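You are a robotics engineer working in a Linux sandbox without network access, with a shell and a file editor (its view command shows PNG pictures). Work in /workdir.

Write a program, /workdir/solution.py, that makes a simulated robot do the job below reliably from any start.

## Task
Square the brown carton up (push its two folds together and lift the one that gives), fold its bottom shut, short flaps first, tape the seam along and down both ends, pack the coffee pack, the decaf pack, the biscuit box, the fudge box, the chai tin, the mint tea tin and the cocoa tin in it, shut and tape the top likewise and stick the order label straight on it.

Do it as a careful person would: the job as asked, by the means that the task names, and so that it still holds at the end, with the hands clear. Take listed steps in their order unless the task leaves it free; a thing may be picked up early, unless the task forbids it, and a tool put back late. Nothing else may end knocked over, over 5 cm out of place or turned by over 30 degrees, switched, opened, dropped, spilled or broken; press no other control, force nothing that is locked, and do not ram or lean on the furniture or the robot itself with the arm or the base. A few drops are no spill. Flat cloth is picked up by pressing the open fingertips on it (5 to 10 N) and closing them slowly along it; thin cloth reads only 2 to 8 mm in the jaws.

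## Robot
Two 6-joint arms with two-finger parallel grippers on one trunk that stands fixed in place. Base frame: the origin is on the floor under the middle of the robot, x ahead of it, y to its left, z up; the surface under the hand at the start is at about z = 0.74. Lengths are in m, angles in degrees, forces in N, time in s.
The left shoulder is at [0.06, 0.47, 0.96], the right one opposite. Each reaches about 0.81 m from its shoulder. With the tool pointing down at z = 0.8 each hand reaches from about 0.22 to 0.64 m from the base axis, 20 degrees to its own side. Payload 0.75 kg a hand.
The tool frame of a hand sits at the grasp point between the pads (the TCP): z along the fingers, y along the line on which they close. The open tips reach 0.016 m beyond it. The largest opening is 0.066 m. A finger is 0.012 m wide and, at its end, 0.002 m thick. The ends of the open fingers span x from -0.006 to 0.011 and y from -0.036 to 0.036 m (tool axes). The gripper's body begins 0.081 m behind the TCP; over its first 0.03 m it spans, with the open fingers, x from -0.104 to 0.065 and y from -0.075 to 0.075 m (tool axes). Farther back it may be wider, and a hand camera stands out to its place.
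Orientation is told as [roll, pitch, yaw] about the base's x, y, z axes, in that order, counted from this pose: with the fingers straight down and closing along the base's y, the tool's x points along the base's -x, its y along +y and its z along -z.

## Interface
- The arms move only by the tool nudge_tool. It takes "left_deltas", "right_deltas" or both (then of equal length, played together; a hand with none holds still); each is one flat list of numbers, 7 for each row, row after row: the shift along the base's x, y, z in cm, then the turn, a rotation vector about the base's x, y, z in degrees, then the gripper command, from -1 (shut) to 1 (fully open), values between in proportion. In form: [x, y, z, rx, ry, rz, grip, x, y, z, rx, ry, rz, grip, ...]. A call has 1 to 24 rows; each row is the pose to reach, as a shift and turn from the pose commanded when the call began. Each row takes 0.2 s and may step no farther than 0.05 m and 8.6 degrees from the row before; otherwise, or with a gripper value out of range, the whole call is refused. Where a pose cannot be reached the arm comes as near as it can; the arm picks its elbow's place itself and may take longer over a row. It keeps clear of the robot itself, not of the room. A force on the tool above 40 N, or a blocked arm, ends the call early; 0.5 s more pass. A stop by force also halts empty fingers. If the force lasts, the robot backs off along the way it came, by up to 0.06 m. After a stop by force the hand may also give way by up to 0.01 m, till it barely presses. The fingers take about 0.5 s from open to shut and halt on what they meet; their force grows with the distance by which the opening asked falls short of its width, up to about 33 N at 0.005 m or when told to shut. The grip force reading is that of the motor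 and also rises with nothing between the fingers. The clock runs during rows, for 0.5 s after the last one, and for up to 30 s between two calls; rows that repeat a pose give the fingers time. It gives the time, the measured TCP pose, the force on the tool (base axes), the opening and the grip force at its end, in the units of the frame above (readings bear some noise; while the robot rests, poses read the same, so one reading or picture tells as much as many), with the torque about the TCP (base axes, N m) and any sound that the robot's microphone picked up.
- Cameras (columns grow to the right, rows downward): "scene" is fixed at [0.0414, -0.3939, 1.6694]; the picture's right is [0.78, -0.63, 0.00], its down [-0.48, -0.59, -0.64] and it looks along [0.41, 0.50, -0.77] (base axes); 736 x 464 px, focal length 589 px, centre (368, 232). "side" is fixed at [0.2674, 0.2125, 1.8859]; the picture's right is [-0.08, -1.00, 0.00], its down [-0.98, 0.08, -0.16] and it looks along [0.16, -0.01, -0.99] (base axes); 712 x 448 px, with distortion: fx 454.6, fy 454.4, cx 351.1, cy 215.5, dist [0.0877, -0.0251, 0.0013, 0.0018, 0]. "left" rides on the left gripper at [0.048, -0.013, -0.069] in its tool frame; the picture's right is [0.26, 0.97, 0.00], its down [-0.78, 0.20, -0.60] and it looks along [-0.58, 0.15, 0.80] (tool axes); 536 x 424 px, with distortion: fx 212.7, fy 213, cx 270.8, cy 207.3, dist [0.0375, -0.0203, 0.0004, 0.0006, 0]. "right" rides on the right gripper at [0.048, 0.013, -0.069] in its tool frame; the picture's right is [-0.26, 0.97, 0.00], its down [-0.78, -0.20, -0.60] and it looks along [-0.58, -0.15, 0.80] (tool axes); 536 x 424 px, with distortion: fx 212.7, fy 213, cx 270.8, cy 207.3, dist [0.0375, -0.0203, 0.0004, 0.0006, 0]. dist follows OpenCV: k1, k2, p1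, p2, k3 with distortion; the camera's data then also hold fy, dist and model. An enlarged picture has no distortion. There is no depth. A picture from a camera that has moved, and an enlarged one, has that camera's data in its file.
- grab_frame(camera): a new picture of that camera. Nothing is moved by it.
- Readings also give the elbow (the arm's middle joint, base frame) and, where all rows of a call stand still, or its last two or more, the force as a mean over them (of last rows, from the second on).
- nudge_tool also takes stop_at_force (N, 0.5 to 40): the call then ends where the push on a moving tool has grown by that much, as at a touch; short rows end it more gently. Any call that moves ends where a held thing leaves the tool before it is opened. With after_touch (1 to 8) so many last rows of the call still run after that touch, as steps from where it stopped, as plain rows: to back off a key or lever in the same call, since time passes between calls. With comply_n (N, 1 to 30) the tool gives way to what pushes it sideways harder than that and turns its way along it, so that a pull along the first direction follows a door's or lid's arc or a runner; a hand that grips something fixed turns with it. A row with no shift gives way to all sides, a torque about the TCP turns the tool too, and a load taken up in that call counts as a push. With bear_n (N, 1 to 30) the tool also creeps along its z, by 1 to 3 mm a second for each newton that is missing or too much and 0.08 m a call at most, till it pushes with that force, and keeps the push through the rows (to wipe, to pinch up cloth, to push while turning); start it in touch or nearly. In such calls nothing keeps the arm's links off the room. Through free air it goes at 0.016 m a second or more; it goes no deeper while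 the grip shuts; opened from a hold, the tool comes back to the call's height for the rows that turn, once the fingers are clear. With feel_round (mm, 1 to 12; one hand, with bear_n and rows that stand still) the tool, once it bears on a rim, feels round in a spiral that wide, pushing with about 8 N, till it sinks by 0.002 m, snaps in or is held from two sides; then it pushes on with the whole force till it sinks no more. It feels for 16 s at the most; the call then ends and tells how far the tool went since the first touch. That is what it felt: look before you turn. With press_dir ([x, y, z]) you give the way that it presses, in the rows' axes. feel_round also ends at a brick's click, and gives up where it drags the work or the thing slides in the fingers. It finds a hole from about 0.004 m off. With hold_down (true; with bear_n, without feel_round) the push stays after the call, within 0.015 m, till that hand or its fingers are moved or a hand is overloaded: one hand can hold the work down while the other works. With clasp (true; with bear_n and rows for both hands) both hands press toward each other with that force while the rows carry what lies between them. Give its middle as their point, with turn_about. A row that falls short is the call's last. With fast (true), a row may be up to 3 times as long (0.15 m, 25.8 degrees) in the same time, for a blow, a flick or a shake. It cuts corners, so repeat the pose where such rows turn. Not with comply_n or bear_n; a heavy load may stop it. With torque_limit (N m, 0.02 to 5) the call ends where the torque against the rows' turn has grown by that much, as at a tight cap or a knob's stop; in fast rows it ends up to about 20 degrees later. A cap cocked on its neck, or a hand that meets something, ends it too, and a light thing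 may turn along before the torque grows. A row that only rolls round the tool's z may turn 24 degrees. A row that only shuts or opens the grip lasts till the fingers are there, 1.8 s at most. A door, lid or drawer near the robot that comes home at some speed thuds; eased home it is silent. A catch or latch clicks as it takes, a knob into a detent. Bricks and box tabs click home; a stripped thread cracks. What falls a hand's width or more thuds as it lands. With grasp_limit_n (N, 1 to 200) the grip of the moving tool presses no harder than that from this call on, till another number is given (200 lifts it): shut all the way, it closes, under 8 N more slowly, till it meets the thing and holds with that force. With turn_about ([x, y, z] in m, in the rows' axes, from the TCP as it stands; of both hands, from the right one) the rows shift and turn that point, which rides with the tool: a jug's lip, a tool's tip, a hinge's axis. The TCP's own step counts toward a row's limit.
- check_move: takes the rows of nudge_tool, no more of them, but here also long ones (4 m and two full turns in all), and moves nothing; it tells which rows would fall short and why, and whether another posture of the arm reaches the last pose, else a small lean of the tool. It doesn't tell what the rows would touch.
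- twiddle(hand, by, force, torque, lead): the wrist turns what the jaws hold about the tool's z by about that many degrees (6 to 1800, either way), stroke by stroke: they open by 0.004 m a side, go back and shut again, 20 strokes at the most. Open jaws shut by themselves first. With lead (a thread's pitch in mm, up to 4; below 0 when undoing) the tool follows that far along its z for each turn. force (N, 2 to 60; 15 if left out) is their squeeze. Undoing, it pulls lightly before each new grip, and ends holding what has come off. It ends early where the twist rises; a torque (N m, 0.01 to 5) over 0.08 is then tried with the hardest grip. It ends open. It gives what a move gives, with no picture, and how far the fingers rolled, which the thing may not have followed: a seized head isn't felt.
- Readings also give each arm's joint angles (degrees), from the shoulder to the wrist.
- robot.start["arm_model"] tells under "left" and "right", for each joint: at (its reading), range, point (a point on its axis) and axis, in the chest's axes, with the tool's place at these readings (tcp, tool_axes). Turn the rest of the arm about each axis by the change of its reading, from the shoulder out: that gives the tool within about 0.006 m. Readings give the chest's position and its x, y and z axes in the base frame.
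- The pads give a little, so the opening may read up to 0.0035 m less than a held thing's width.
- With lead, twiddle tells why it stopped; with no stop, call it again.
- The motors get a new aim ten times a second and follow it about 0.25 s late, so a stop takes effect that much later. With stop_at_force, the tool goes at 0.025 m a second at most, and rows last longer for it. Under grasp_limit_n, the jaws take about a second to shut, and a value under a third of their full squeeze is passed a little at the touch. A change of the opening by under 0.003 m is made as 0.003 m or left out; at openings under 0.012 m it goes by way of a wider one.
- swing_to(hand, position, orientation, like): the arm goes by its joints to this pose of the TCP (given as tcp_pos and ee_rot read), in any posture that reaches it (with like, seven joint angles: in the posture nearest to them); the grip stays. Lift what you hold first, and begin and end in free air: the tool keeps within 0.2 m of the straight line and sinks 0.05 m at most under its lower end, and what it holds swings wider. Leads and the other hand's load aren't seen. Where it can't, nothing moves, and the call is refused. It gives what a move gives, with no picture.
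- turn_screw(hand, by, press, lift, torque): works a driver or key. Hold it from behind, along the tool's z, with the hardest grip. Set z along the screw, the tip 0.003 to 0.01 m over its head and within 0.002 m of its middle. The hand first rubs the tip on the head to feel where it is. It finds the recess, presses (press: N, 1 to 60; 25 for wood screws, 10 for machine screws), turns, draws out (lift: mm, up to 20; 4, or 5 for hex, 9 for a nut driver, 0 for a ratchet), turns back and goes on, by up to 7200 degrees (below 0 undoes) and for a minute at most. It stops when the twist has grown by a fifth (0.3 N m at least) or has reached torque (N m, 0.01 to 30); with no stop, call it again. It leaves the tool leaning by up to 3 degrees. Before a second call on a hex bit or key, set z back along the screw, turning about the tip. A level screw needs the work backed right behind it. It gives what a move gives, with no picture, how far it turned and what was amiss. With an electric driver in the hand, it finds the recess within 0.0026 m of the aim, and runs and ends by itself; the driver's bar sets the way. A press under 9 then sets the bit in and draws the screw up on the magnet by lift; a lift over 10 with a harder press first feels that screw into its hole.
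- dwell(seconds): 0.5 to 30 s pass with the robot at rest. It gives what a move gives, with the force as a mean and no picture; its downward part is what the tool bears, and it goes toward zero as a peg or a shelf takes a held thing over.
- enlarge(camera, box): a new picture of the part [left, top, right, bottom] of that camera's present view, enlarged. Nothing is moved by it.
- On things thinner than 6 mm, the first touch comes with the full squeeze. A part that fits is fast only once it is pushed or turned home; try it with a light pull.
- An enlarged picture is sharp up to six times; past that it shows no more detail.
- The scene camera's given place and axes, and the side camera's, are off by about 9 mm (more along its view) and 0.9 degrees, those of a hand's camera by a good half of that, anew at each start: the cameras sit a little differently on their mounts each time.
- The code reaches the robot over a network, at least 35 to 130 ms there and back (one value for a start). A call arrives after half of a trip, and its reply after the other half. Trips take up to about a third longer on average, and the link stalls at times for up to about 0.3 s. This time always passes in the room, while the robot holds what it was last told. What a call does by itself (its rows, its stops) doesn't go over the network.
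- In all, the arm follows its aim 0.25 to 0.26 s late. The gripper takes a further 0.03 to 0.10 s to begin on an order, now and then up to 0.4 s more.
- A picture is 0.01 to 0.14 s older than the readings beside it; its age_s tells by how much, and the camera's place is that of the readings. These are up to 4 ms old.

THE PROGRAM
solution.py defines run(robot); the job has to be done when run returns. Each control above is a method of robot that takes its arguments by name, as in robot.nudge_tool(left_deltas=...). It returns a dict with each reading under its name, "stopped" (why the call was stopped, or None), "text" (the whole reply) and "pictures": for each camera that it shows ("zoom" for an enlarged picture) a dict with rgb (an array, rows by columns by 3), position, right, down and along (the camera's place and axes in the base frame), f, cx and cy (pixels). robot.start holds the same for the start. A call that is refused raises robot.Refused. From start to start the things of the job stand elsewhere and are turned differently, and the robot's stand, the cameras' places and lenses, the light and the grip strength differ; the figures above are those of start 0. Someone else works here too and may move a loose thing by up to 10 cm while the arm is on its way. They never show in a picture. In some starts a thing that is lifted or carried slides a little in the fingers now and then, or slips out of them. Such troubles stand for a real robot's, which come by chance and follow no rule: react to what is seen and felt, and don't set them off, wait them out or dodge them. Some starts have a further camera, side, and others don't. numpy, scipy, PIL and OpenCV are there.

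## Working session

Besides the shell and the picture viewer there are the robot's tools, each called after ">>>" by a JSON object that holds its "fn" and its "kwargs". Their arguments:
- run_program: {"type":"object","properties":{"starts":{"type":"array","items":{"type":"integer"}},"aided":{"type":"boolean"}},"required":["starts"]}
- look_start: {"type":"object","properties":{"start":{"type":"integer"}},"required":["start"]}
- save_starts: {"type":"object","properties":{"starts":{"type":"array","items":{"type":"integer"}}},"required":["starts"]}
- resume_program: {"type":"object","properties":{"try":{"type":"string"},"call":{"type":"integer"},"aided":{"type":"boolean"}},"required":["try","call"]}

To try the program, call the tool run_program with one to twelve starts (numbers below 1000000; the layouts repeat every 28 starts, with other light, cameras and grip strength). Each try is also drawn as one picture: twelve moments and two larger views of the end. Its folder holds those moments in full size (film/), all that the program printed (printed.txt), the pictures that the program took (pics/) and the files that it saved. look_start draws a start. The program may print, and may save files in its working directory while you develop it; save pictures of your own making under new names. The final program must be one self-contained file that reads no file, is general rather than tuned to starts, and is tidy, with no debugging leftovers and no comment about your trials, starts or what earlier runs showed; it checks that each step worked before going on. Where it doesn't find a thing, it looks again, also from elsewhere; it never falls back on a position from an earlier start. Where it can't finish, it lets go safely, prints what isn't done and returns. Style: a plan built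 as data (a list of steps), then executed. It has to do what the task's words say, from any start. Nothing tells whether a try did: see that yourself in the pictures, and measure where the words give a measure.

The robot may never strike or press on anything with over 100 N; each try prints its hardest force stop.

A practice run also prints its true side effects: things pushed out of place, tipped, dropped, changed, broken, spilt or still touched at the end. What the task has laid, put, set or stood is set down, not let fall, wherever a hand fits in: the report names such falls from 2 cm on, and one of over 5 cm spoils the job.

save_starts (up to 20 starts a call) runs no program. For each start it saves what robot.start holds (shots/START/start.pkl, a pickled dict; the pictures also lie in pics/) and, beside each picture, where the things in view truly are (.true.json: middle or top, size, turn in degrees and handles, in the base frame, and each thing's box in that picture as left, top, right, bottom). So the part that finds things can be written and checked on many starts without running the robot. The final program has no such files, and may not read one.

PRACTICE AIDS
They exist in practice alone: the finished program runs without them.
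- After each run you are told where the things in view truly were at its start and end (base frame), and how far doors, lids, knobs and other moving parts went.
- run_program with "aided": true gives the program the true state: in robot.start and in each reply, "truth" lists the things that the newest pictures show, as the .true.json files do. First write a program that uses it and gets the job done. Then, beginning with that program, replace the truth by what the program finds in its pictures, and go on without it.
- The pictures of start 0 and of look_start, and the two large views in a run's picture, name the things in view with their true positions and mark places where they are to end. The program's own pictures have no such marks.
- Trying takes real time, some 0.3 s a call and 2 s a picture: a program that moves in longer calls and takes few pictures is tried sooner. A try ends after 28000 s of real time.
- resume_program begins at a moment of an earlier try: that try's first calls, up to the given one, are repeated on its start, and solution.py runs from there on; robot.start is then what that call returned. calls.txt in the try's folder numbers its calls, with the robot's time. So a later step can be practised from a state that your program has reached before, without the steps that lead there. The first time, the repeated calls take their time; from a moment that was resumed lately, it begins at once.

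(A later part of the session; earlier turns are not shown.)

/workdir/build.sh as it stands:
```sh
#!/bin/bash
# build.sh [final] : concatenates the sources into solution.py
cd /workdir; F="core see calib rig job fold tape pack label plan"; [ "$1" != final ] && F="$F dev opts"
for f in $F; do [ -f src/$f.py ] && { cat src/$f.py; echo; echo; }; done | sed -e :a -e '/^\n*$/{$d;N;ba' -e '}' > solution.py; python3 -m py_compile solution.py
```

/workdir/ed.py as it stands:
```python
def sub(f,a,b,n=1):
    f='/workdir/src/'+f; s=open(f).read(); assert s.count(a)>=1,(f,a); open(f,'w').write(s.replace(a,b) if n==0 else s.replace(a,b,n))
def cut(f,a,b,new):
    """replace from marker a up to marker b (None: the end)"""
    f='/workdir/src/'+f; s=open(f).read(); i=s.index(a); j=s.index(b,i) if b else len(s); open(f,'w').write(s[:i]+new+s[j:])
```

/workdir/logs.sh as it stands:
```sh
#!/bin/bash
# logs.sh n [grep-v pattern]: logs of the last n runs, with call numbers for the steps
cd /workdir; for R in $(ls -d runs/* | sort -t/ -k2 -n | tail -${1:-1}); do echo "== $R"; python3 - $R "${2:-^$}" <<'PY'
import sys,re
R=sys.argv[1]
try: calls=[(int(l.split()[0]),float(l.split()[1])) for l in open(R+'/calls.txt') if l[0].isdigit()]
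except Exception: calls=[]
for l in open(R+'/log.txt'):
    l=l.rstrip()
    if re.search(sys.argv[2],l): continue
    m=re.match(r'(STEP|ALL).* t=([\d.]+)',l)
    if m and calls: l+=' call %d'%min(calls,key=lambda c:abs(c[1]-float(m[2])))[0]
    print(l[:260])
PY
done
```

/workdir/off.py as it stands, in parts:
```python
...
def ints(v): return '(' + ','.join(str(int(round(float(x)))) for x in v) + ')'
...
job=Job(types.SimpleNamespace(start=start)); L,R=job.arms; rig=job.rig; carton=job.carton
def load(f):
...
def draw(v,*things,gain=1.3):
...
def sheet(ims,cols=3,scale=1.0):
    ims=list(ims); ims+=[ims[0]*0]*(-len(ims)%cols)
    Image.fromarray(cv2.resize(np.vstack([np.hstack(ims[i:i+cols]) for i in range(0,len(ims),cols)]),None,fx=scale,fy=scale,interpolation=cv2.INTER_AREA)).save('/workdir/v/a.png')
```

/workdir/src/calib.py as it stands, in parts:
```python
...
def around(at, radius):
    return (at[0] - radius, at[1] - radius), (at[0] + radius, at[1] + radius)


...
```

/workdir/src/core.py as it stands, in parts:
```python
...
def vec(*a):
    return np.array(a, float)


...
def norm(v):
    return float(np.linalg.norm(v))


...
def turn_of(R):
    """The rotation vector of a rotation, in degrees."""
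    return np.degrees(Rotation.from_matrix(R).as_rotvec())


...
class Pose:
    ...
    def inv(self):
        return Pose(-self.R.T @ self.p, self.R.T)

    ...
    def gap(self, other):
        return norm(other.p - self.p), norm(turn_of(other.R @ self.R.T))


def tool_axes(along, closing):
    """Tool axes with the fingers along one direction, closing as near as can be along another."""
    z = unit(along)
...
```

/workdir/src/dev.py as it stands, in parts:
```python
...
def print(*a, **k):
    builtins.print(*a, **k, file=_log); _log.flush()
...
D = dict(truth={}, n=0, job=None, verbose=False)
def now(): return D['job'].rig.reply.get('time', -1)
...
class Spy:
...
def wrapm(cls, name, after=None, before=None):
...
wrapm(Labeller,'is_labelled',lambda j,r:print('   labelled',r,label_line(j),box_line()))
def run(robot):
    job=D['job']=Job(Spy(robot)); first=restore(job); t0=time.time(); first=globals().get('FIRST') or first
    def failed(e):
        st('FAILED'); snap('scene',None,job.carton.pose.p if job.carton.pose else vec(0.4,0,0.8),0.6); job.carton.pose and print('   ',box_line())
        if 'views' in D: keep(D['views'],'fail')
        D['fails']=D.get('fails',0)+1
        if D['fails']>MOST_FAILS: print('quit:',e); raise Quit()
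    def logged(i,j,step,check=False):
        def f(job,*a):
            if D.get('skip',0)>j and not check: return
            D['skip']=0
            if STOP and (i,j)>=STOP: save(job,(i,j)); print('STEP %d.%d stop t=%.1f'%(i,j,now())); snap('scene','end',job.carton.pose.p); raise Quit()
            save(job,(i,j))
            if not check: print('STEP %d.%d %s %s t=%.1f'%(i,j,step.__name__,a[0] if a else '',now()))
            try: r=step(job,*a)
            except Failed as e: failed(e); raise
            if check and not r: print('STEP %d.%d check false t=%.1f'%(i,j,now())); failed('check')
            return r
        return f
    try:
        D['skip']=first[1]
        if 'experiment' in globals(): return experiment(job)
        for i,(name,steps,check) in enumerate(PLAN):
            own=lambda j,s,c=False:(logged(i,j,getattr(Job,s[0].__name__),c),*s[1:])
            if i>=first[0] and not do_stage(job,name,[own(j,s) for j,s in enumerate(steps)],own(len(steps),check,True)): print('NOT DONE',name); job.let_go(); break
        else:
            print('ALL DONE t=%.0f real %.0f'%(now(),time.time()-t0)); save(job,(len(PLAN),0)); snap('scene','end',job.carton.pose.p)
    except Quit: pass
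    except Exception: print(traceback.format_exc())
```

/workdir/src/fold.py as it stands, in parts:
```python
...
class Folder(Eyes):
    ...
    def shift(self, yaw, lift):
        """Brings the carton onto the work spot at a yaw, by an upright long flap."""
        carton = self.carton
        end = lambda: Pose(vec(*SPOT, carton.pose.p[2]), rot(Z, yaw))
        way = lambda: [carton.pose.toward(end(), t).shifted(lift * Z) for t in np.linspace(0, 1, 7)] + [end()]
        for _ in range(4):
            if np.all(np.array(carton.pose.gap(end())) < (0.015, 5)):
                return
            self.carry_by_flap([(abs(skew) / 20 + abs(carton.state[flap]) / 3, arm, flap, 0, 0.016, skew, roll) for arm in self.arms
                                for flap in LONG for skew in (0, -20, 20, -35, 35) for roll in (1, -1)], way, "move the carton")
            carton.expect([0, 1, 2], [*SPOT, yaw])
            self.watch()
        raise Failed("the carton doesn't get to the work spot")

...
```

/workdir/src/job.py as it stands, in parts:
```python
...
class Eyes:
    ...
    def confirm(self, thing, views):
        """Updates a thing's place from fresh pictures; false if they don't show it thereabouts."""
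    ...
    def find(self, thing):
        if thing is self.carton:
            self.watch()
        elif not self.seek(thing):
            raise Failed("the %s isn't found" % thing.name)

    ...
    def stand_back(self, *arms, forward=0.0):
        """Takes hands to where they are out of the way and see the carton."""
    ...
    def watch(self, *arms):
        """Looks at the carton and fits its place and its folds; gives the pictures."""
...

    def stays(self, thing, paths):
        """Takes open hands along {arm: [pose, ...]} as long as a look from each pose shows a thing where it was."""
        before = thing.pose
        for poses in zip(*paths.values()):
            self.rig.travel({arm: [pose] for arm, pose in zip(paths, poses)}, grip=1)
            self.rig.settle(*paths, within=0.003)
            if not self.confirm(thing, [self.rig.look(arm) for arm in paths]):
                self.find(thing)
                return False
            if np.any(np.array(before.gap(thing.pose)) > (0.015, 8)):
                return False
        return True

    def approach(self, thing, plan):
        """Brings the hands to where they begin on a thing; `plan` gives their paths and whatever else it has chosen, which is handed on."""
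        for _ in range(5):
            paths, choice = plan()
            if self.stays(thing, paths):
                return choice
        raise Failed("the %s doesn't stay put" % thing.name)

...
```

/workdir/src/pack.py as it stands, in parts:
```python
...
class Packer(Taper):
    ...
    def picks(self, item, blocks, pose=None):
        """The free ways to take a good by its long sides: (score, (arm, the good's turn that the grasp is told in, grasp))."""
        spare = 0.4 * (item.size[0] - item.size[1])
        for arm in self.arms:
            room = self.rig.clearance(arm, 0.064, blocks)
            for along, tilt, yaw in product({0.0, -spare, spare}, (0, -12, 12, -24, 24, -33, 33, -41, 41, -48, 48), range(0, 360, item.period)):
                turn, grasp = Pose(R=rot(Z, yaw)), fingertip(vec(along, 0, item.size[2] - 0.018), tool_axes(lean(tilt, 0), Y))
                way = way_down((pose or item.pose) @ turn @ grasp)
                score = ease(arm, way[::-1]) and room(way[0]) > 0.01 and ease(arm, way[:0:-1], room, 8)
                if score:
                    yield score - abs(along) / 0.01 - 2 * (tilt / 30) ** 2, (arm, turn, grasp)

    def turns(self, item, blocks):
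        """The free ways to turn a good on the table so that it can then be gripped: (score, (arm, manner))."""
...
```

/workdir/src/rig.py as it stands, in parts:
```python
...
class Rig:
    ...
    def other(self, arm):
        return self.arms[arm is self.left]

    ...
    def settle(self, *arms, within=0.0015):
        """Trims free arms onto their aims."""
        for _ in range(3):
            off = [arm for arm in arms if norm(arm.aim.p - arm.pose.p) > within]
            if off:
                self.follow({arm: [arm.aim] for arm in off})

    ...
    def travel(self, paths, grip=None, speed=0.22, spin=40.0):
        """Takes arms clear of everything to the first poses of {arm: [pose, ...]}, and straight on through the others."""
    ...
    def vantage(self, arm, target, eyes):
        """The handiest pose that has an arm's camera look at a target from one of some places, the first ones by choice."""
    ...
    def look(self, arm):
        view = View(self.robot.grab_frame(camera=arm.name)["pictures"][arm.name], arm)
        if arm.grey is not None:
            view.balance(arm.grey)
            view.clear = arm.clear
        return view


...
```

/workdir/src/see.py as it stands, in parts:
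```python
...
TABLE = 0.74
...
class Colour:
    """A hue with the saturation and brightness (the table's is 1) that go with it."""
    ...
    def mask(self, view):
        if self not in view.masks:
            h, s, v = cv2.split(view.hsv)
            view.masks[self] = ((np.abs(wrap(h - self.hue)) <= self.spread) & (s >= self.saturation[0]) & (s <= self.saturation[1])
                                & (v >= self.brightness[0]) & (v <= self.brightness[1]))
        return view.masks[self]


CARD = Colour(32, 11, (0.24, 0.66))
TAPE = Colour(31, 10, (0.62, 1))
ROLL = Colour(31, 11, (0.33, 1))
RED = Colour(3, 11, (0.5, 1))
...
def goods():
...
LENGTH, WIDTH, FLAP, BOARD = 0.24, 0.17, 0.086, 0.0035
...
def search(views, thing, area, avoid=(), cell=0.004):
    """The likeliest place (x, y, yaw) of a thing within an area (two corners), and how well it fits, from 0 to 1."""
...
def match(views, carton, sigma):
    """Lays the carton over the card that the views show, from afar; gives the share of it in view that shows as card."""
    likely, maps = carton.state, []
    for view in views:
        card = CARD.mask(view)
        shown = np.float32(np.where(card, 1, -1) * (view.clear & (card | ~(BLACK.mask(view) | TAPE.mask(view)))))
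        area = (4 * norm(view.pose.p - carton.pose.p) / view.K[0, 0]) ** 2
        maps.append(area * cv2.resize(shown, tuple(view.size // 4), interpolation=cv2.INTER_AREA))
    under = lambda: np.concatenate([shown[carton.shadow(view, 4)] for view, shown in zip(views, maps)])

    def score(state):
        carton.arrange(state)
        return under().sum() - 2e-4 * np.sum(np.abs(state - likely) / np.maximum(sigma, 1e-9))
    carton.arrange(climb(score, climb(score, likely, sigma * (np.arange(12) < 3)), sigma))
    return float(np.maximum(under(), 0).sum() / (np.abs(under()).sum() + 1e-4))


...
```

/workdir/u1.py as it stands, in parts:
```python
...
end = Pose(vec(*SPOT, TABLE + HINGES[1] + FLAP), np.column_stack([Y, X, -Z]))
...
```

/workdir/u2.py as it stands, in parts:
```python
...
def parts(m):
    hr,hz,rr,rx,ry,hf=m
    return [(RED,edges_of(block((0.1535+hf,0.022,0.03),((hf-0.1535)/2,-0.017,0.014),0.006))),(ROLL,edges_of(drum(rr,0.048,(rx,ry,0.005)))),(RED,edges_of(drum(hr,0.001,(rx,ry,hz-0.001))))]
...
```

```bash
cd /workdir; cat > /tmp/e.py <<'EOF'
from ed import *
cut('job.py','    def stays(self, thing, paths):','    def approach(','''    def stays(self, thing, paths):
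        """Takes open hands along {arm: [pose, ...]} as long as a look from each pose shows a thing where it was."""
        first = thing.pose
        for poses in zip(*paths.values()):
            self.rig.travel({arm: [pose] for arm, pose in zip(paths, poses)}, grip=1)
            self.rig.settle(*paths, within=0.003)
            for _ in range(3):
                last = thing.pose
                if not self.confirm(thing, [self.rig.look(arm) for arm in paths]):
                    self.find(thing)
                    return False
                if last.is_near(thing.pose, 0.004, 3):
                    break
            if not first.is_near(thing.pose, 0.015, 8):
                return False
        return True

''')
sub('core.py','''        return norm(other.p - self.p), norm(turn_of(other.R @ self.R.T))
''','''        return norm(other.p - self.p), norm(turn_of(other.R @ self.R.T))

    def is_near(self, other, distance, angle):
        return bool(np.all(np.array(self.gap(other)) < (distance, angle)))
''')
sub('fold.py','if np.all(np.array(carton.pose.gap(end())) < (0.015, 5)):','if carton.pose.is_near(end(), 0.015, 5):')
sub('dev.py',"""if check and not r: print('STEP %d.%d check false t=%.1f'%(i,j,now())); failed('check')""","""if check and not r:
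                print('STEP %d.%d check false t=%.1f'%(i,j,now()))
                if not D.get('recovered'): failed('check')
            D['recovered']=False""")
sub('dev.py',"def run(robot):","wrapm(Job,'recover',lambda j,r:(D.update(recovered=True),print('   recovered t=%.0f'%now())))\ndef run(robot):")
EOF
PYTHONPATH=. python3 /tmp/e.py; echo 'STOP=None; MOST_FAILS=1; D["verbose"]=0' > src/opts.py; ./build.sh; ls runs | sort -n | tail -3
```

```text
118_start6
119_start6
120_start6
```

>>> {"fn": "resume_program", "kwargs": {"try": "119_start6", "call": 326, "aided": true}}

```text
start 6: the program ran to its end; ended at 733 s after 130 calls; force stops 0; side effects: none; picture: runs/121_start6/film.png
truly, at the start (base frame, m): brown carton middle [0.5, -0.035, 0.742], turned -90.0 degrees; coffee pack middle [0.401, 0.21, 0.757], turned 21.0 degrees; brown carton inside top [0.455, -0.035, 0.828], turned -90.0 degrees; decaf pack middle [0.561, 0.382, 0.757], turned -132.0 degrees; biscuit box middle [0.56, 0.18, 0.755], turned -88.0 degrees; fudge box middle [0.663, 0.158, 0.754], turned 84.0 degrees; chai tin middle [0.681, 0.352, 0.758], turned -111.0 degrees; mint tea tin middle [0.443, 0.369, 0.758], turned 122.0 degrees; cocoa tin middle [0.357, 0.319, 0.758], turned 59.0 degrees; order label middle [0.745, -0.42, 0.815], turned -90.0 degrees; brown carton front bottom flap middle [0.406, -0.035, 0.742], turned to 0.0 degrees (shut 90.0, open 0.0); brown carton left bottom flap middle [0.41, 0.0, 0.749], turned to 0.0 degrees (shut 90.0, open 0.0); brown carton back bottom flap middle [0.406, -0.205, 0.752], turned to 0.0 degrees (shut 90.0, open 0.0); brown carton left wall middle [0.5, 0.0, 0.749], turned to 2.0 degrees (shut 90.0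, open 0.0); brown carton back wall middle [0.5, -0.205, 0.752], turned to 178.0 degrees (shut 90.0, open 0.0); brown carton left top flap middle [0.59, 0.0, 0.749], turned to 0.0 degrees (shut 90.0, open 0.0)
truly, at the end (base frame, m): brown carton middle [0.468, 0.002, 0.792], turned -55.0 degrees; coffee pack middle [0.417, 0.023, 0.764], turned -50.0 degrees; brown carton inside top [0.397, -0.048, 0.748], turned -55.0 degrees; decaf pack middle [0.475, -0.062, 0.764], turned 126.0 degrees; biscuit box middle [0.322, -0.045, 0.762], turned -58.0 degrees; fudge box middle [0.38, -0.132, 0.761], turned 124.0 degrees; chai tin middle [0.43, -0.105, 0.765], turned -146.0 degrees; mint tea tin middle [0.403, -0.06, 0.762], turned 34.0 degrees; cocoa tin middle [0.374, -0.017, 0.765], turned 37.0 degrees; order label middle [0.745, -0.42, 0.815], turned -90.0 degrees; brown carton left top flap middle [0.329, 0.05, 0.882], turned to -0.0 degrees (shut 90.0, open 0.0); brown carton right top flap middle [0.468, -0.151, 0.882], turned to -0.0 degrees (shut 90.0, open 0.0); brown carton front top flap middle [0.468, 0.001, 0.886], turned to 1.1 degrees (shut 90.0, open 0.0); brown carton back top flap middle [0.33, -0.102, 0.886], turned to 1.4 degrees (shut 90.0, open 0.0); brown carton left wall middle [0.329, 0.05, 0.792], turned to 87.7 degrees (shut 90.0, open 0.0); brown carton right wall middle [0.468, -0.151, 0.792], turned to 87.7 degrees (shut 90.0, open 0.0)
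truly, parts that move: brown carton front bottom flap turns from 90 (shut) to 0 (open) degrees: 0 at the start, 0 to 90.2 on the way, 90.2 at the end; brown carton left bottom flap turns from 90 (shut) to 0 (open) degrees: 0 at the start, 0 to 89.9 on the way, 89.9 at the end; brown carton back bottom flap turns from 90 (shut) to 0 (open) degrees: 0 at the start, 0 to 90.2 on the way, 90.2 at the end; brown carton left wall turns from 90 (shut) to 0 (open) degrees: 2 at the start, 2 to 87.7 on the way, 87.7 at the end; brown carton back wall turns from 90 (shut) to 0 (open) degrees: 178 at the start, 92.3 to 178 on the way, 92.3 at the end; brown carton left top flap turns from 90 (shut) to 0 (open) degrees: 0 at the start, 0 to 0 on the way, -0 at the end; brown carton right top flap turns from 90 (shut) to 0 (open) degrees: -0 at the start, -0 to -0 on the way, -0 at the end; brown carton back top flap turns from 90 (shut) to 0 (open) degrees: 1.4 at the start, 1.4 to 1.4 on the way, 1.4 at the end
```

```bash
cd /workdir; ./logs.sh 1
```

```text
== runs/121_start6
resume (np.float64(0.0), (13, 2))
STEP 13.2 pack cocoa tin t=566.7 call 326
   confirm True q0.71 coco(-12,0,0)
   pick_out True q0.73 coco(-43,18,2)
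   confirm True q0.73 coco(-43,18,2)
   pick_out True q0.80 coco(-14,2,-1)
   confirm True q0.80 coco(-14,2,-1)
   confirm True q0.81 coco(-13,2,0)
   confirm True q0.74 coco(-12,0,0)
   pick_out True q0.69 coco(-14,2,0)
   confirm True q0.69 coco(-14,2,0)
   lifted cocoa tin t=583 left g(2,0,34) z(0,0,-100) o47.7
   set down t=594.4 | l p(358,-9,788) e(-1,3,4) r0.5 F(-1,2,2) o55.5
   inside False fit 0.26 at(-41,-2,-78) yaw 2 tilt 0
   pick_out False q0.69 coco(23,306,20)
   pick_out False q0.69 coco(23,306,20)
   pick_out False q0.69 coco(23,306,20)
   pick_out False q0.69 coco(23,306,20)
   pick_out False q0.69 coco(23,306,20)
STEP 14.0 watch  t=641.2 call 378
   watch t=644 m0.91 q0.84 n2 est (389,-51,793) y-55 sh87 U(-1,2,1,0) | err(-10,-1,1) -0.1 up(0,0,10) phi88
STEP 14.1 shift -68 t=644.5 call 380
   confirm False m0.71 (5,-3,1) est (389,-51,793) y-55 sh87 U(-1,2,1,0) | err(-10,-1,1) -0.1 up(0,0,10) phi88
   watch t=654 m0.91 q0.80 n2 est (389,-52,793) y-56 sh86 U(0,2,3,0) | err(-9,-1,1) -0.2 up(0,0,10) phi88
   confirm False m0.71 (0,5,2) est (389,-52,793) y-56 sh86 U(0,2,3,0) | err(-9,-1,1) -0.2 up(0,0,10) phi88
   watch t=662 m0.91 q0.79 n2 est (389,-52,793) y-56 sh86 U(-1,2,3,0) | err(-9,-1,1) -0.3 up(0,0,10) phi88
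   confirm False m0.71 (0,5,0) est (389,-52,793) y-56 sh86 U(-1,2,3,0) | err(-9,-1,1) -0.3 up(0,0,10) phi88
   watch t=670 m0.91 q0.83 n2 est (390,-52,793) y-56 sh86 U(-2,2,3,0) | err(-9,-1,1) -0.3 up(0,0,10) phi88
   confirm False m0.71 (-2,7,1) est (390,-52,793) y-56 sh86 U(-2,2,3,0) | err(-9,-1,1) -0.3 up(0,0,10) phi88
   watch t=678 m0.91 q0.81 n2 est (389,-51,793) y-56 sh86 U(-1,2,2,0) | err(-9,-1,1) -0.2 up(0,0,10) phi88
   confirm False m0.72 (-2,7,1) est (389,-51,793) y-56 sh86 U(-1,2,2,0) | err(-9,-1,1) -0.2 up(0,0,10) phi88
   watch t=686 m0.91 q0.81 n2 est (389,-52,793) y-56 sh86 U(-1,2,3,1) | err(-9,-1,1) -0.3 up(0,0,10) phi88
   FAILED t=685.8 | l p(386,212,1073) e(0,1,0) r0.5 F(-2,2,-1) o65.6 | r p(377,-322,1068) e(1,0,3) r1.9 F(6,0,1) o65.9
    est (389,-52,793) y-56 sh86 U(-1,2,3,1) | err(-9,-1,1) -0.3 up(0,0,10) phi88
fold the top's short flaps: the carton doesn't stay put
   watch t=693 m0.91 q0.81 n2 est (389,-52,793) y-56 sh86 U(1,2,5,0) | err(-9,-1,1) -0.2 up(0,0,10) phi88
   recovered t=693
STEP 14.3 check false t=692.7 call 419
STEP 14.0 watch  t=692.7 call 419
   watch t=694 m0.91 q0.77 n2 est (390,-52,793) y-56 sh86 U(1,3,-8,1) | err(-9,-1,1) -0.3 up(0,0,10) phi88
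STEP 14.1 shift -68 t=694.3 call 422
   confirm False m0.71 (0,2,1) est (390,-52,793) y-56 sh86 U(1,3,-8,1) | err(-9,-1,1) -0.3 up(0,0,10) phi88
   watch t=702 m0.91 q0.84 n2 est (390,-52,793) y-56 sh86 U(0,2,3,1) | err(-9,-1,1) -0.2 up(0,0,10) phi88
   confirm False m0.71 (-2,7,1) est (390,-52,793) y-56 sh86 U(0,2,3,1) | err(-9,-2,1) -0.2 up(0,0,10) phi88
   watch t=709 m0.91 q0.84 n2 est (389,-51,793) y-56 sh86 U(0,2,2,1) | err(-9,-1,1) -0.2 up(0,0,10) phi88
   confirm False m0.71 (2,-2,0) est (389,-51,793) y-56 sh86 U(0,2,2,1) | err(-9,-1,1) -0.2 up(0,0,10) phi88
   watch t=717 m0.91 q0.80 n2 est (390,-51,793) y-56 sh86 U(-1,2,3,0) | err(-9,-1,1) -0.2 up(0,0,10) phi88
   confirm False m0.71 (-2,7,1) est (390,-51,793) y-56 sh86 U(-1,2,3,0) | err(-9,-1,1) -0.2 up(0,0,10) phi88
   watch t=725 m0.91 q0.82 n2 est (390,-51,793) y-55 sh86 U(-1,2,2,0) | err(-9,-1,1) -0.1 up(0,0,10) phi88
   confirm False m0.71 (0,3,0) est (390,-51,793) y-55 sh86 U(-1,2,2,0) | err(-9,-1,1) -0.1 up(0,0,10) phi88
   watch t=732 m0.91 q0.79 n2 est (389,-52,793) y-56 sh86 U(0,2,3,1) | err(-9,-1,1) -0.3 up(0,0,10) phi88
   FAILED t=732.1 | l p(387,212,1073) e(0,0,0) r0.4 F(-1,2,1) o65.6 | r p(377,-320,1068) e(1,2,4) r2.2 F(7,1,0) o65.9
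    est (389,-52,793) y-56 sh86 U(0,2,3,1) | err(-9,-1,1) -0.3 up(0,0,10) phi88
quit: the carton doesn't stay put
```

```bash
cd /workdir; ls runs/121_start6/*.pkl | head -30; cat > u10.py <<'EOF'
from off import *
ims=[]
for f in sorted(glob.glob('runs/121_start6/*packed.pkl'))+sorted(glob.glob('runs/121_start6/*confirm.pkl'))[-1:]:
    V,d=load(f)
    for v in V:
        ims.append(draw(v,carton))
        m=np.zeros_like(v.rgb); m[CARD.mask(v)]=(120,90,40); m[job.goods['cocoa tin'].parts[0][0].mask(v)]=(255,0,0); m[TAPE.mask(v)]=(255,255,0); ims.append(m)
sheet(ims,2,1.2)
EOF
python3 u10.py
```

```text
runs/121_start6/v0571_confirm.pkl
runs/121_start6/v0572_confirm.pkl
runs/121_start6/v0572_pick.pkl
runs/121_start6/v0575_confirm.pkl
runs/121_start6/v0576_confirm.pkl
runs/121_start6/v0576_pick.pkl
runs/121_start6/v0585_confirm.pkl
runs/121_start6/v0603_packed.pkl
runs/121_start6/v0605_pick.pkl
runs/121_start6/v0607_pick.pkl
runs/121_start6/v0609_pick.pkl
runs/121_start6/v0619_pick.pkl
runs/121_start6/v0644_watch.pkl
runs/121_start6/v0650_confirm.pkl
runs/121_start6/v0654_watch.pkl
runs/121_start6/v0658_confirm.pkl
runs/121_start6/v0661_watch.pkl
runs/121_start6/v0666_confirm.pkl
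runs/121_start6/v0670_watch.pkl
runs/121_start6/v0674_confirm.pkl
runs/121_start6/v0678_watch.pkl
runs/121_start6/v0682_confirm.pkl
runs/121_start6/v0685_fail.pkl
runs/121_start6/v0685_watch.pkl
runs/121_start6/v0692_watch.pkl
runs/121_start6/v0694_watch.pkl
runs/121_start6/v0698_confirm.pkl
runs/121_start6/v0701_watch.pkl
runs/121_start6/v0706_confirm.pkl
runs/121_start6/v0709_watch.pkl
```

View /workdir/v/a.png

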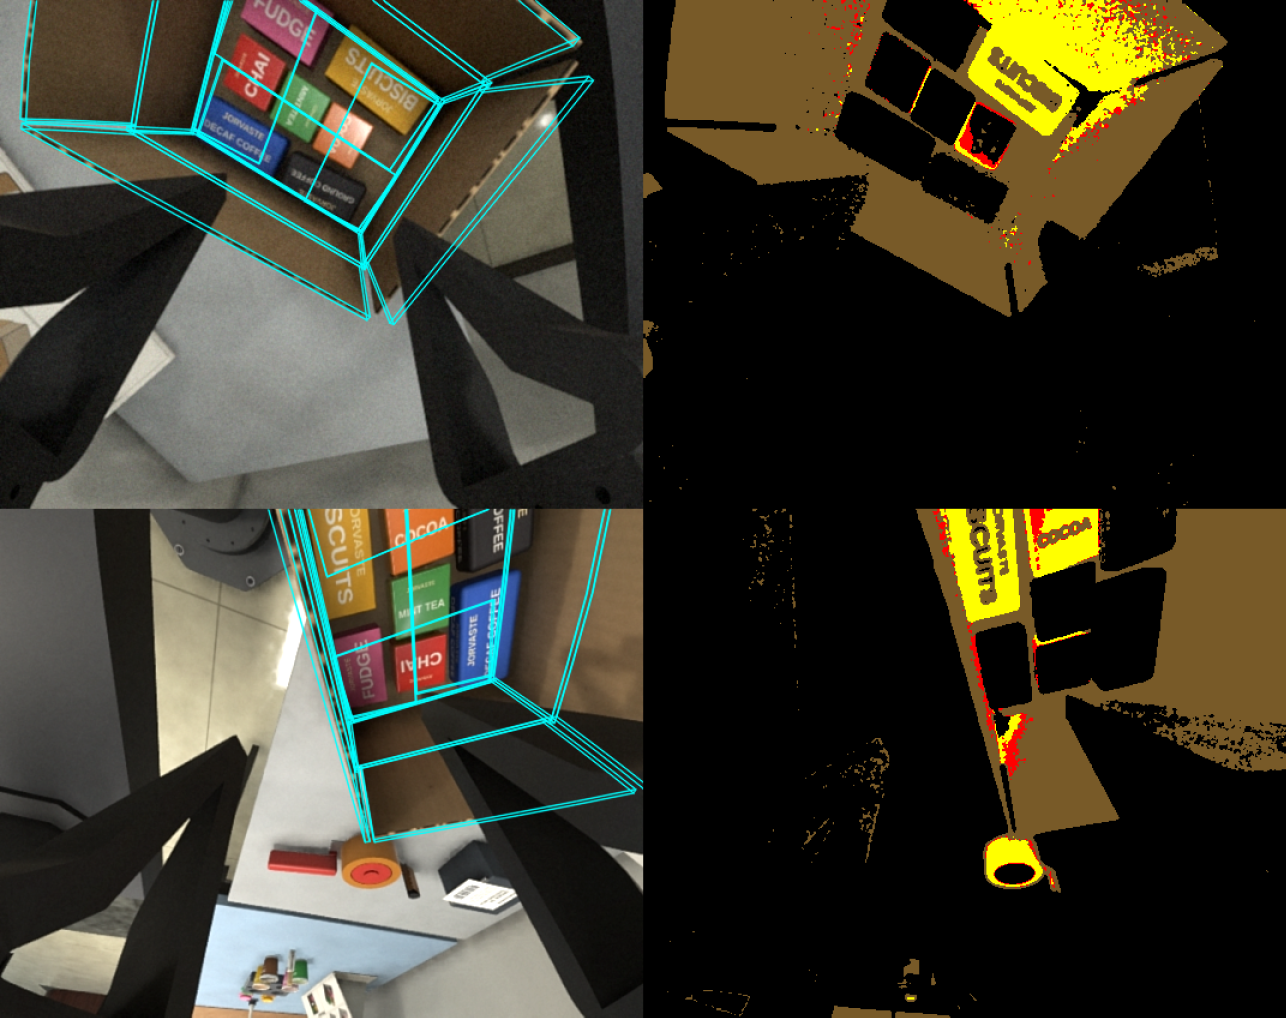

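```bash
cd /workdir; cat > /tmp/e.py <<'EOF'
from ed import *
sub('see.py','TAPE = Colour(31, 10, (0.62, 1))\n','VIVID = Colour(0, 180, (0.35, 1))\n')
sub('see.py','BLACK.mask(view) | TAPE.mask(view)','BLACK.mask(view) | VIVID.mask(view)')
cut('pack.py','        for arm in self.arms:\n            pose = self.rig.vantage(arm, floor.p','        return False\n\n    def is_packed','''        for arm in self.arms:
            for x, y, z in ((0, 0.01, 0.34), (-0.05, 0.04, 0.33), (0.03, 0.07, 0.33)):
                pose = self.rig.vantage(arm, floor.p, [floor.p + vec(x, y * arm.side, z)])
                if pose:
                    self.rig.travel({arm: [pose, pose]}, grip=1)
                    place, fit = search([self.rig.look(arm)], item, around(floor.p, 0.11))
                    if fit > 0.4 and np.all(np.abs(floor.inv() @ vec(*place[:2], TABLE))[:2] < (LENGTH / 2, WIDTH / 2)):
                        return True
            self.stand_back(arm)
''')
EOF
PYTHONPATH=. python3 /tmp/e.py; grep -n "TAPE\b" src/*.py; ./build.sh; cat > u10.py <<'EOF'
from off import *
for f in sorted(glob.glob('runs/121_start6/*confirm.pkl'))[-2:]+sorted(glob.glob('runs/121_start6/*watch.pkl'))[-2:]+sorted(glob.glob('runs/116_start6/*watch.pkl')):
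    V,d=load(f); k=carton.state
    print(f[-22:], round(match(V,carton,np.r_[0.02,0.02,6,np.zeros(9)]),2), ints((carton.state-k)[:3]*vec(1000,1000,1)))
EOF
python3 u10.py
```

```text
src/plan.py:31:SHUT_AND_TAPE = [(Job.fold_long,), (Job.take_gun,), (Job.tape, 0.07, 0.055), (Job.put_gun,)]
src/plan.py:39:    ("shut and tape the bottom", [(Job.shift, -18, 0.02), *SHUT_AND_TAPE], (Job.is_taped,)),
src/plan.py:44:    ("shut and tape the top", [(Job.shift, -18, 0.003), *SHUT_AND_TAPE], (Job.is_taped,)),
art6/v0721_confirm.pkl 0.92 (-2,7,1)
art6/v0728_confirm.pkl 0.92 (0,3,0)
start6/v0724_watch.pkl 0.97 (0,0,-1)
start6/v0732_watch.pkl 0.97 (-2,0,-1)
start6/v0275_watch.pkl 0.98 (0,0,1)
```

>>> {"fn": "resume_program", "kwargs": {"try": "121_start6", "call": 378, "aided": true}}

```text
start 6: the program ran to its end; ended at 869 s after 141 calls; force stops 1, the hardest at 40 N; side effects: tp carton front top is still touched; picture: runs/122_start6/film.png
truly, at the start (base frame, m): brown carton middle [0.5, -0.035, 0.742], turned -90.0 degrees; coffee pack middle [0.401, 0.21, 0.757], turned 21.0 degrees; brown carton inside top [0.455, -0.035, 0.828], turned -90.0 degrees; decaf pack middle [0.561, 0.382, 0.757], turned -132.0 degrees; biscuit box middle [0.56, 0.18, 0.755], turned -88.0 degrees; fudge box middle [0.663, 0.158, 0.754], turned 84.0 degrees; chai tin middle [0.681, 0.352, 0.758], turned -111.0 degrees; mint tea tin middle [0.443, 0.369, 0.758], turned 122.0 degrees; cocoa tin middle [0.357, 0.319, 0.758], turned 59.0 degrees; order label middle [0.745, -0.42, 0.815], turned -90.0 degrees; brown carton front bottom flap middle [0.406, -0.035, 0.742], turned to 0.0 degrees (shut 90.0, open 0.0); brown carton left bottom flap middle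 [0.41, 0.0, 0.749], turned to 0.0 degrees (shut 90.0, open 0.0); brown carton back bottom flap middle [0.406, -0.205, 0.752], turned to 0.0 degrees (shut 90.0, open 0.0); brown carton left wall middle [0.5, 0.0, 0.749], turned to 2.0 degrees (shut 90.0, open 0.0); brown carton back wall middle [0.5, -0.205, 0.752], turned to 178.0 degrees (shut 90.0, open 0.0); brown carton left top flap middle [0.59, 0.0, 0.749], turned to 0.0 degrees (shut 90.0, open 0.0)
truly, at the end (base frame, m): brown carton middle [0.407, 0.066, 0.792], turned -29.0 degrees; coffee pack middle [0.351, 0.063, 0.764], turned -24.0 degrees; brown carton inside top [0.364, -0.01, 0.748], turned -29.0 degrees; decaf pack middle [0.442, 0.013, 0.764], turned 152.0 degrees; biscuit box middle [0.296, -0.039, 0.762], turned -32.0 degrees; fudge box middle [0.387, -0.092, 0.761], turned 149.0 degrees; chai tin middle [0.42, -0.045, 0.765], turned -120.0 degrees; mint tea tin middle [0.376, -0.017, 0.761], turned 61.0 degrees; cocoa tin middle [0.33, 0.009, 0.765], turned 63.0 degrees; order label middle [0.745, -0.42, 0.815], turned -90.0 degrees; brown carton front top flap middle [0.389, 0.035, 0.867], turned to 55.9 degrees (shut 90.0, open 0.0); brown carton left top flap middle [0.299, 0.028, 0.84], turned to 88.9 degrees (shut 90.0, open 0.0); brown carton right top flap middle [0.435, -0.051, 0.842], turned to 86.4 degrees (shut 90.0, open 0.0); brown carton front bottom flap middle [0.386, 0.028, 0.742], turned to 90.0 degrees (shut 90.0, open 0.0); brown carton left wall middle [0.261, 0.048, 0.792], turned to 87.9 degrees (shut 90.0, open 0.0); brown carton back top flap middle [0.328, -0.088, 0.886], turned to 0.7 degrees (shut 90.0, open 0.0)
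truly, parts that move: brown carton front bottom flap turns from 90 (shut) to 0 (open) degrees: 0 at the start, 0 to 90.2 on the way, 90 at the end; brown carton left bottom flap turns from 90 (shut) to 0 (open) degrees: 0 at the start, 0 to 89.9 on the way, 89.7 at the end; brown carton back bottom flap turns from 90 (shut) to 0 (open) degrees: 0 at the start, 0 to 90.2 on the way, 90 at the end; brown carton left wall turns from 90 (shut) to 0 (open) degrees: 2 at the start, 2 to 87.9 on the way, 87.9 at the end; brown carton back wall turns from 90 (shut) to 0 (open) degrees: 178 at the start, 92.1 to 178 on the way, 92.1 at the end; brown carton left top flap turns from 90 (shut) to 0 (open) degrees: 0 at the start, 0 to 129.1 on the way, 88.9 at the end; brown carton right top flap turns from 90 (shut) to 0 (open) degrees: -0 at the start, -0 to 129.5 on the way, 86.4 at the end; brown carton back top flap turns from 90 (shut) to 0 (open) degrees: 1.4 at the start, -1.9 to 1.5 on the way, 0.7 at the end
```

```bash
cd /workdir; ./logs.sh 1
```

```text
== runs/122_start6
resume (np.float64(0.0), (14, 0))
STEP 14.0 watch  t=641.2 call 378
   watch t=644 m0.98 q0.81 n2 est (389,-51,793) y-56 sh86 U(-1,2,0,0) | err(-10,-1,1) -0.2 up(0,0,10) phi88
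STEP 14.1 shift -68 t=644.1 call 379
   watch t=662 m0.97 q0.74 n2 est (385,-48,793) y-67 sh86 U(-2,2,4,0) | err(-10,-1,1) 0.2 up(0,0,10) phi88
STEP 14.2 fold_short 122 t=661.6 call 390
   watch t=688 m0.93 q0.83 n2 est (385,-49,793) y-67 sh86 U(75,1,75,-1) | err(-10,-1,1) -0.4 up(0,0,10) phi88 lT=78 rT=78
STEP 15.0 trap_short  t=687.6 call 403
   watch t=721 m0.93 q0.83 n2 est (384,-49,793) y-68 sh87 U(74,38,80,-1) | err(-11,-1,1) -0.1 up(0,0,10) phi88 fT=38 lT=89 rT=84
STEP 16.0 shift -18 t=721.3 call 423
   watch t=739 m0.98 q0.84 n2 est (393,-53,793) y-23 sh87 U(74,39,80,-1) | err(-10,0,1) -0.4 up(0,0,10) phi88 fT=38 lT=89 rT=84
STEP 16.1 fold_long  t=739.2 call 435
   watch t=759 m0.98 q0.74 n1 est (425,-4,793) y-27 sh87 U(90,91,89,90) | err(-11,-1,1) -1.2 up(0,0,10) phi88 fT=85 lB=90 lT=106
STEP 16.2 take_gun  t=759.2 call 446
   confirm True q0.93 tape(-6,1,1)
   confirm True q0.91 tape(-6,1,1)
   check t=776 q0.78 gun (-3,0,2) [0.  2.1 0.3] err (-7,-3,3) yaw 0.7 tilt 0.1
STEP 16.3 tape 0.07 t=775.9 call 456
   check t=788 q0.83 gun (0,-1,4) [0.2 2.  0.4] err (-9,-6,0) yaw 0.7 tilt 0.2
   check t=798 q0.81 gun (1,-1,4) [0.5 2.1 1. ] err (-9,-6,0) yaw 0.8 tilt 0.3
  >> t=814.0 heard: snap
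   check t=822 q0.73 gun (2,-2,4) [0.8 2.1 1.6] err (-9,-7,-1) yaw 0.9 tilt 0.2
  >> t=831.7 stopped in row 3 (right hand): the arm was blocked; the commanded pose is now the measured one
   FAILED t=831.7 | l p(439,70,859) e(0,0,0) r0.0 F(0,-1,1) o65.9 | r p(226,115,960) e(0,0,0) r0.0 F(0,-11,1) o25.9
    est (425,-4,793) y-27 sh87 U(90,91,89,90) | err(62,-35,0) 3.9 up(0,0,10) phi88 fB=90 fT=90 rB=90 rT=90
shut and tape the top: stopped in row 3 (right hand): the arm was blocked; the commanded pose is now the measured one
   check t=852 q0.75 gun (1,-1,6) [ 0.3 -0.3  0.5] err (-7,-3,2) yaw 1.0 tilt -0.3
   set down t=856.7 | r p(458,-502,764) e(0,-1,1) r0.4 F(-5,0,13) o51.7
   confirm True q0.91 tape(-7,0,0)
   watch t=862 m0.98 q0.79 n2 est (353,30,793) y-32 sh86 U(80,94,88,90) | err(-10,-2,1) -0.8 up(0,0,10) phi88 fT=53 lT=89 rT=86
   recovered t=862
   watch t=864 m0.97 q0.67 n2 est (353,31,793) y-32 sh87 U(80,93,87,92) | err(-10,0,1) -1.2 up(0,0,10) phi88 fT=53 lT=89 rT=86
   taped share 0.17
STEP 16.5 check false t=863.9 call 513
STEP 16.0 shift -18 t=863.9 call 513
  >> t=868.4 stopped in row 1 (left hand): the force on the tool passed its limit at 40 N (the readings are from after the stop); the commanded pose is now the measured one
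   FAILED t=868.4 | l p(383,69,894) e(0,0,0) r0.0 F(2,-2,-2) o61.1 | r p(328,-245,1061) e(0,0,0) r0.0 F(1,0,0) o65.8
    est (353,31,793) y-32 sh87 U(80,93,87,92) | err(-14,42,1) -2.8 up(0,0,10) phi88 fB=90 fT=56 lT=89 rT=86
quit: stopped in row 1 (left hand): the force on the tool passed its limit at 40 N (the readings are from after the stop); the commanded pose is now the measured one
```

View /workdir/runs/122_start6/film.png

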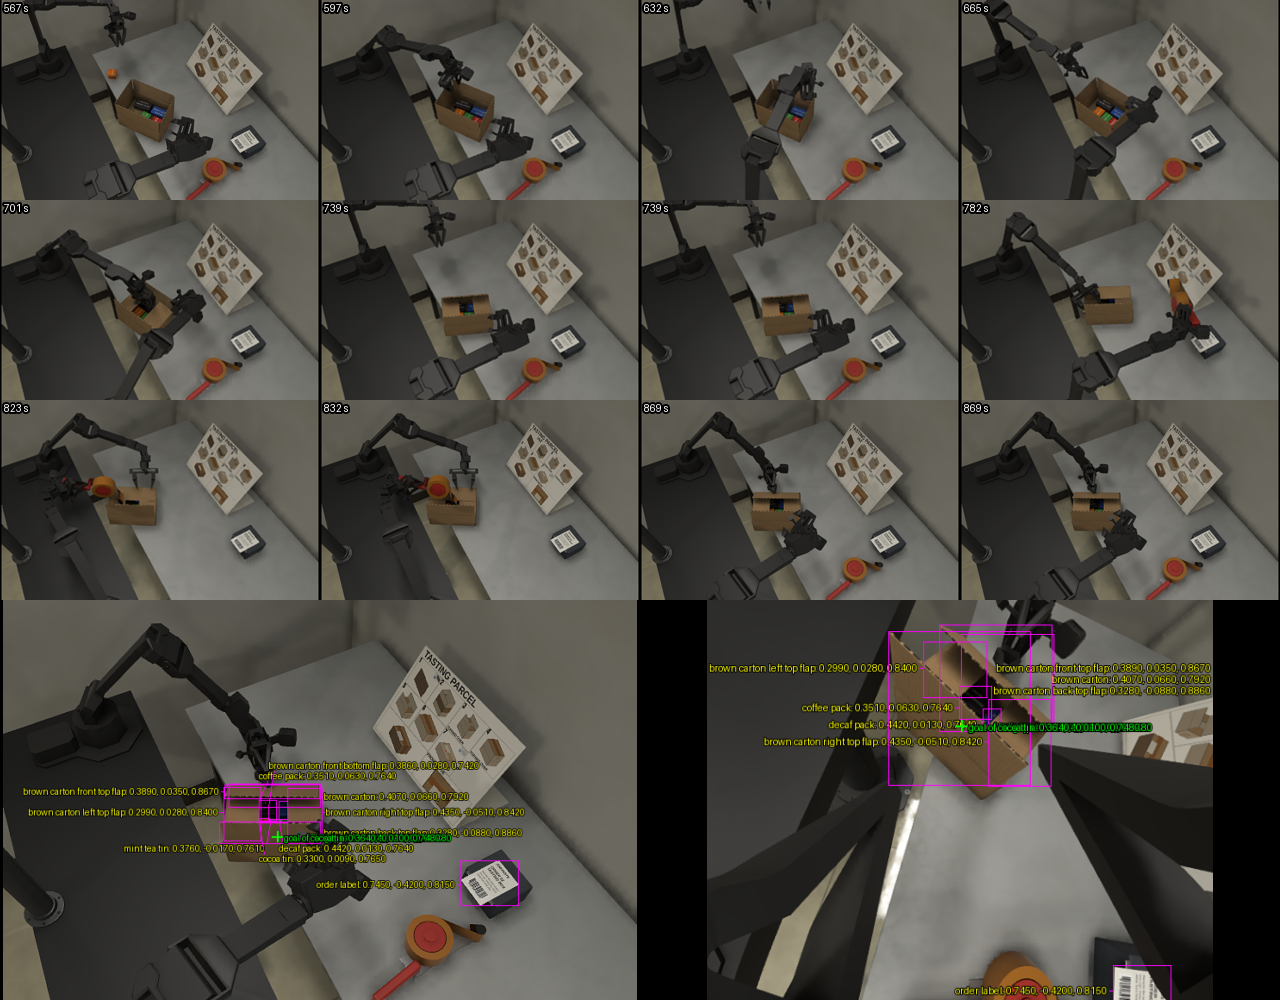

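```bash
cd /workdir; ls runs/122_start6/*.pkl runs/122_start6/film | tr '\n' ' '; cat > uv.py <<'EOF'
from off import *
ims=[]
for pat in sys.argv[2:]:
  for f in sorted(glob.glob('runs/%s*/%s*.pkl'%(sys.argv[1],pat))):
    V,d=load(f); print(f,len(V))
    ims+=[draw(v,carton) for v in V]
sheet(ims,3 if len(ims)>4 else 2,0.9 if len(ims)>4 else 1.1)
EOF
python3 uv.py 122 v0739 v074 v0759 v086
```

```text
runs/122_start6/v0644_watch.pkl runs/122_start6/v0650_confirm.pkl runs/122_start6/v0661_watch.pkl runs/122_start6/v0665_confirm.pkl runs/122_start6/v0687_watch.pkl runs/122_start6/v0697_confirm.pkl runs/122_start6/v0721_watch.pkl runs/122_start6/v0727_confirm.pkl runs/122_start6/v0739_watch.pkl runs/122_start6/v0744_confirm.pkl runs/122_start6/v0759_watch.pkl runs/122_start6/v0769_confirm.pkl runs/122_start6/v0770_confirm.pkl runs/122_start6/v0775_gun.pkl runs/122_start6/v0788_gun.pkl runs/122_start6/v0798_gun.pkl runs/122_start6/v0821_gun.pkl runs/122_start6/v0831_fail.pkl runs/122_start6/v0852_gun.pkl runs/122_start6/v0857_confirm.pkl runs/122_start6/v0861_watch.pkl runs/122_start6/v0863_tape.pkl runs/122_start6/v0863_watch.pkl runs/122_start6/v0868_fail.pkl  runs/122_start6/film: 00_567s.png 01_597s.png 02_632s.png 03_665s.png 04_701s.png 05_739s.png 06_739s.png 07_782s.png 08_823s.png 09_832s.png 10_869s.png 11_869s.png runs/122_start6/v0739_watch.pkl 2
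runs/122_start6/v0744_confirm.pkl 2
runs/122_start6/v0759_watch.pkl 1
runs/122_start6/v0861_watch.pkl 2
runs/122_start6/v0863_tape.pkl 2
runs/122_start6/v0863_watch.pkl 2
runs/122_start6/v0868_fail.pkl 2
```

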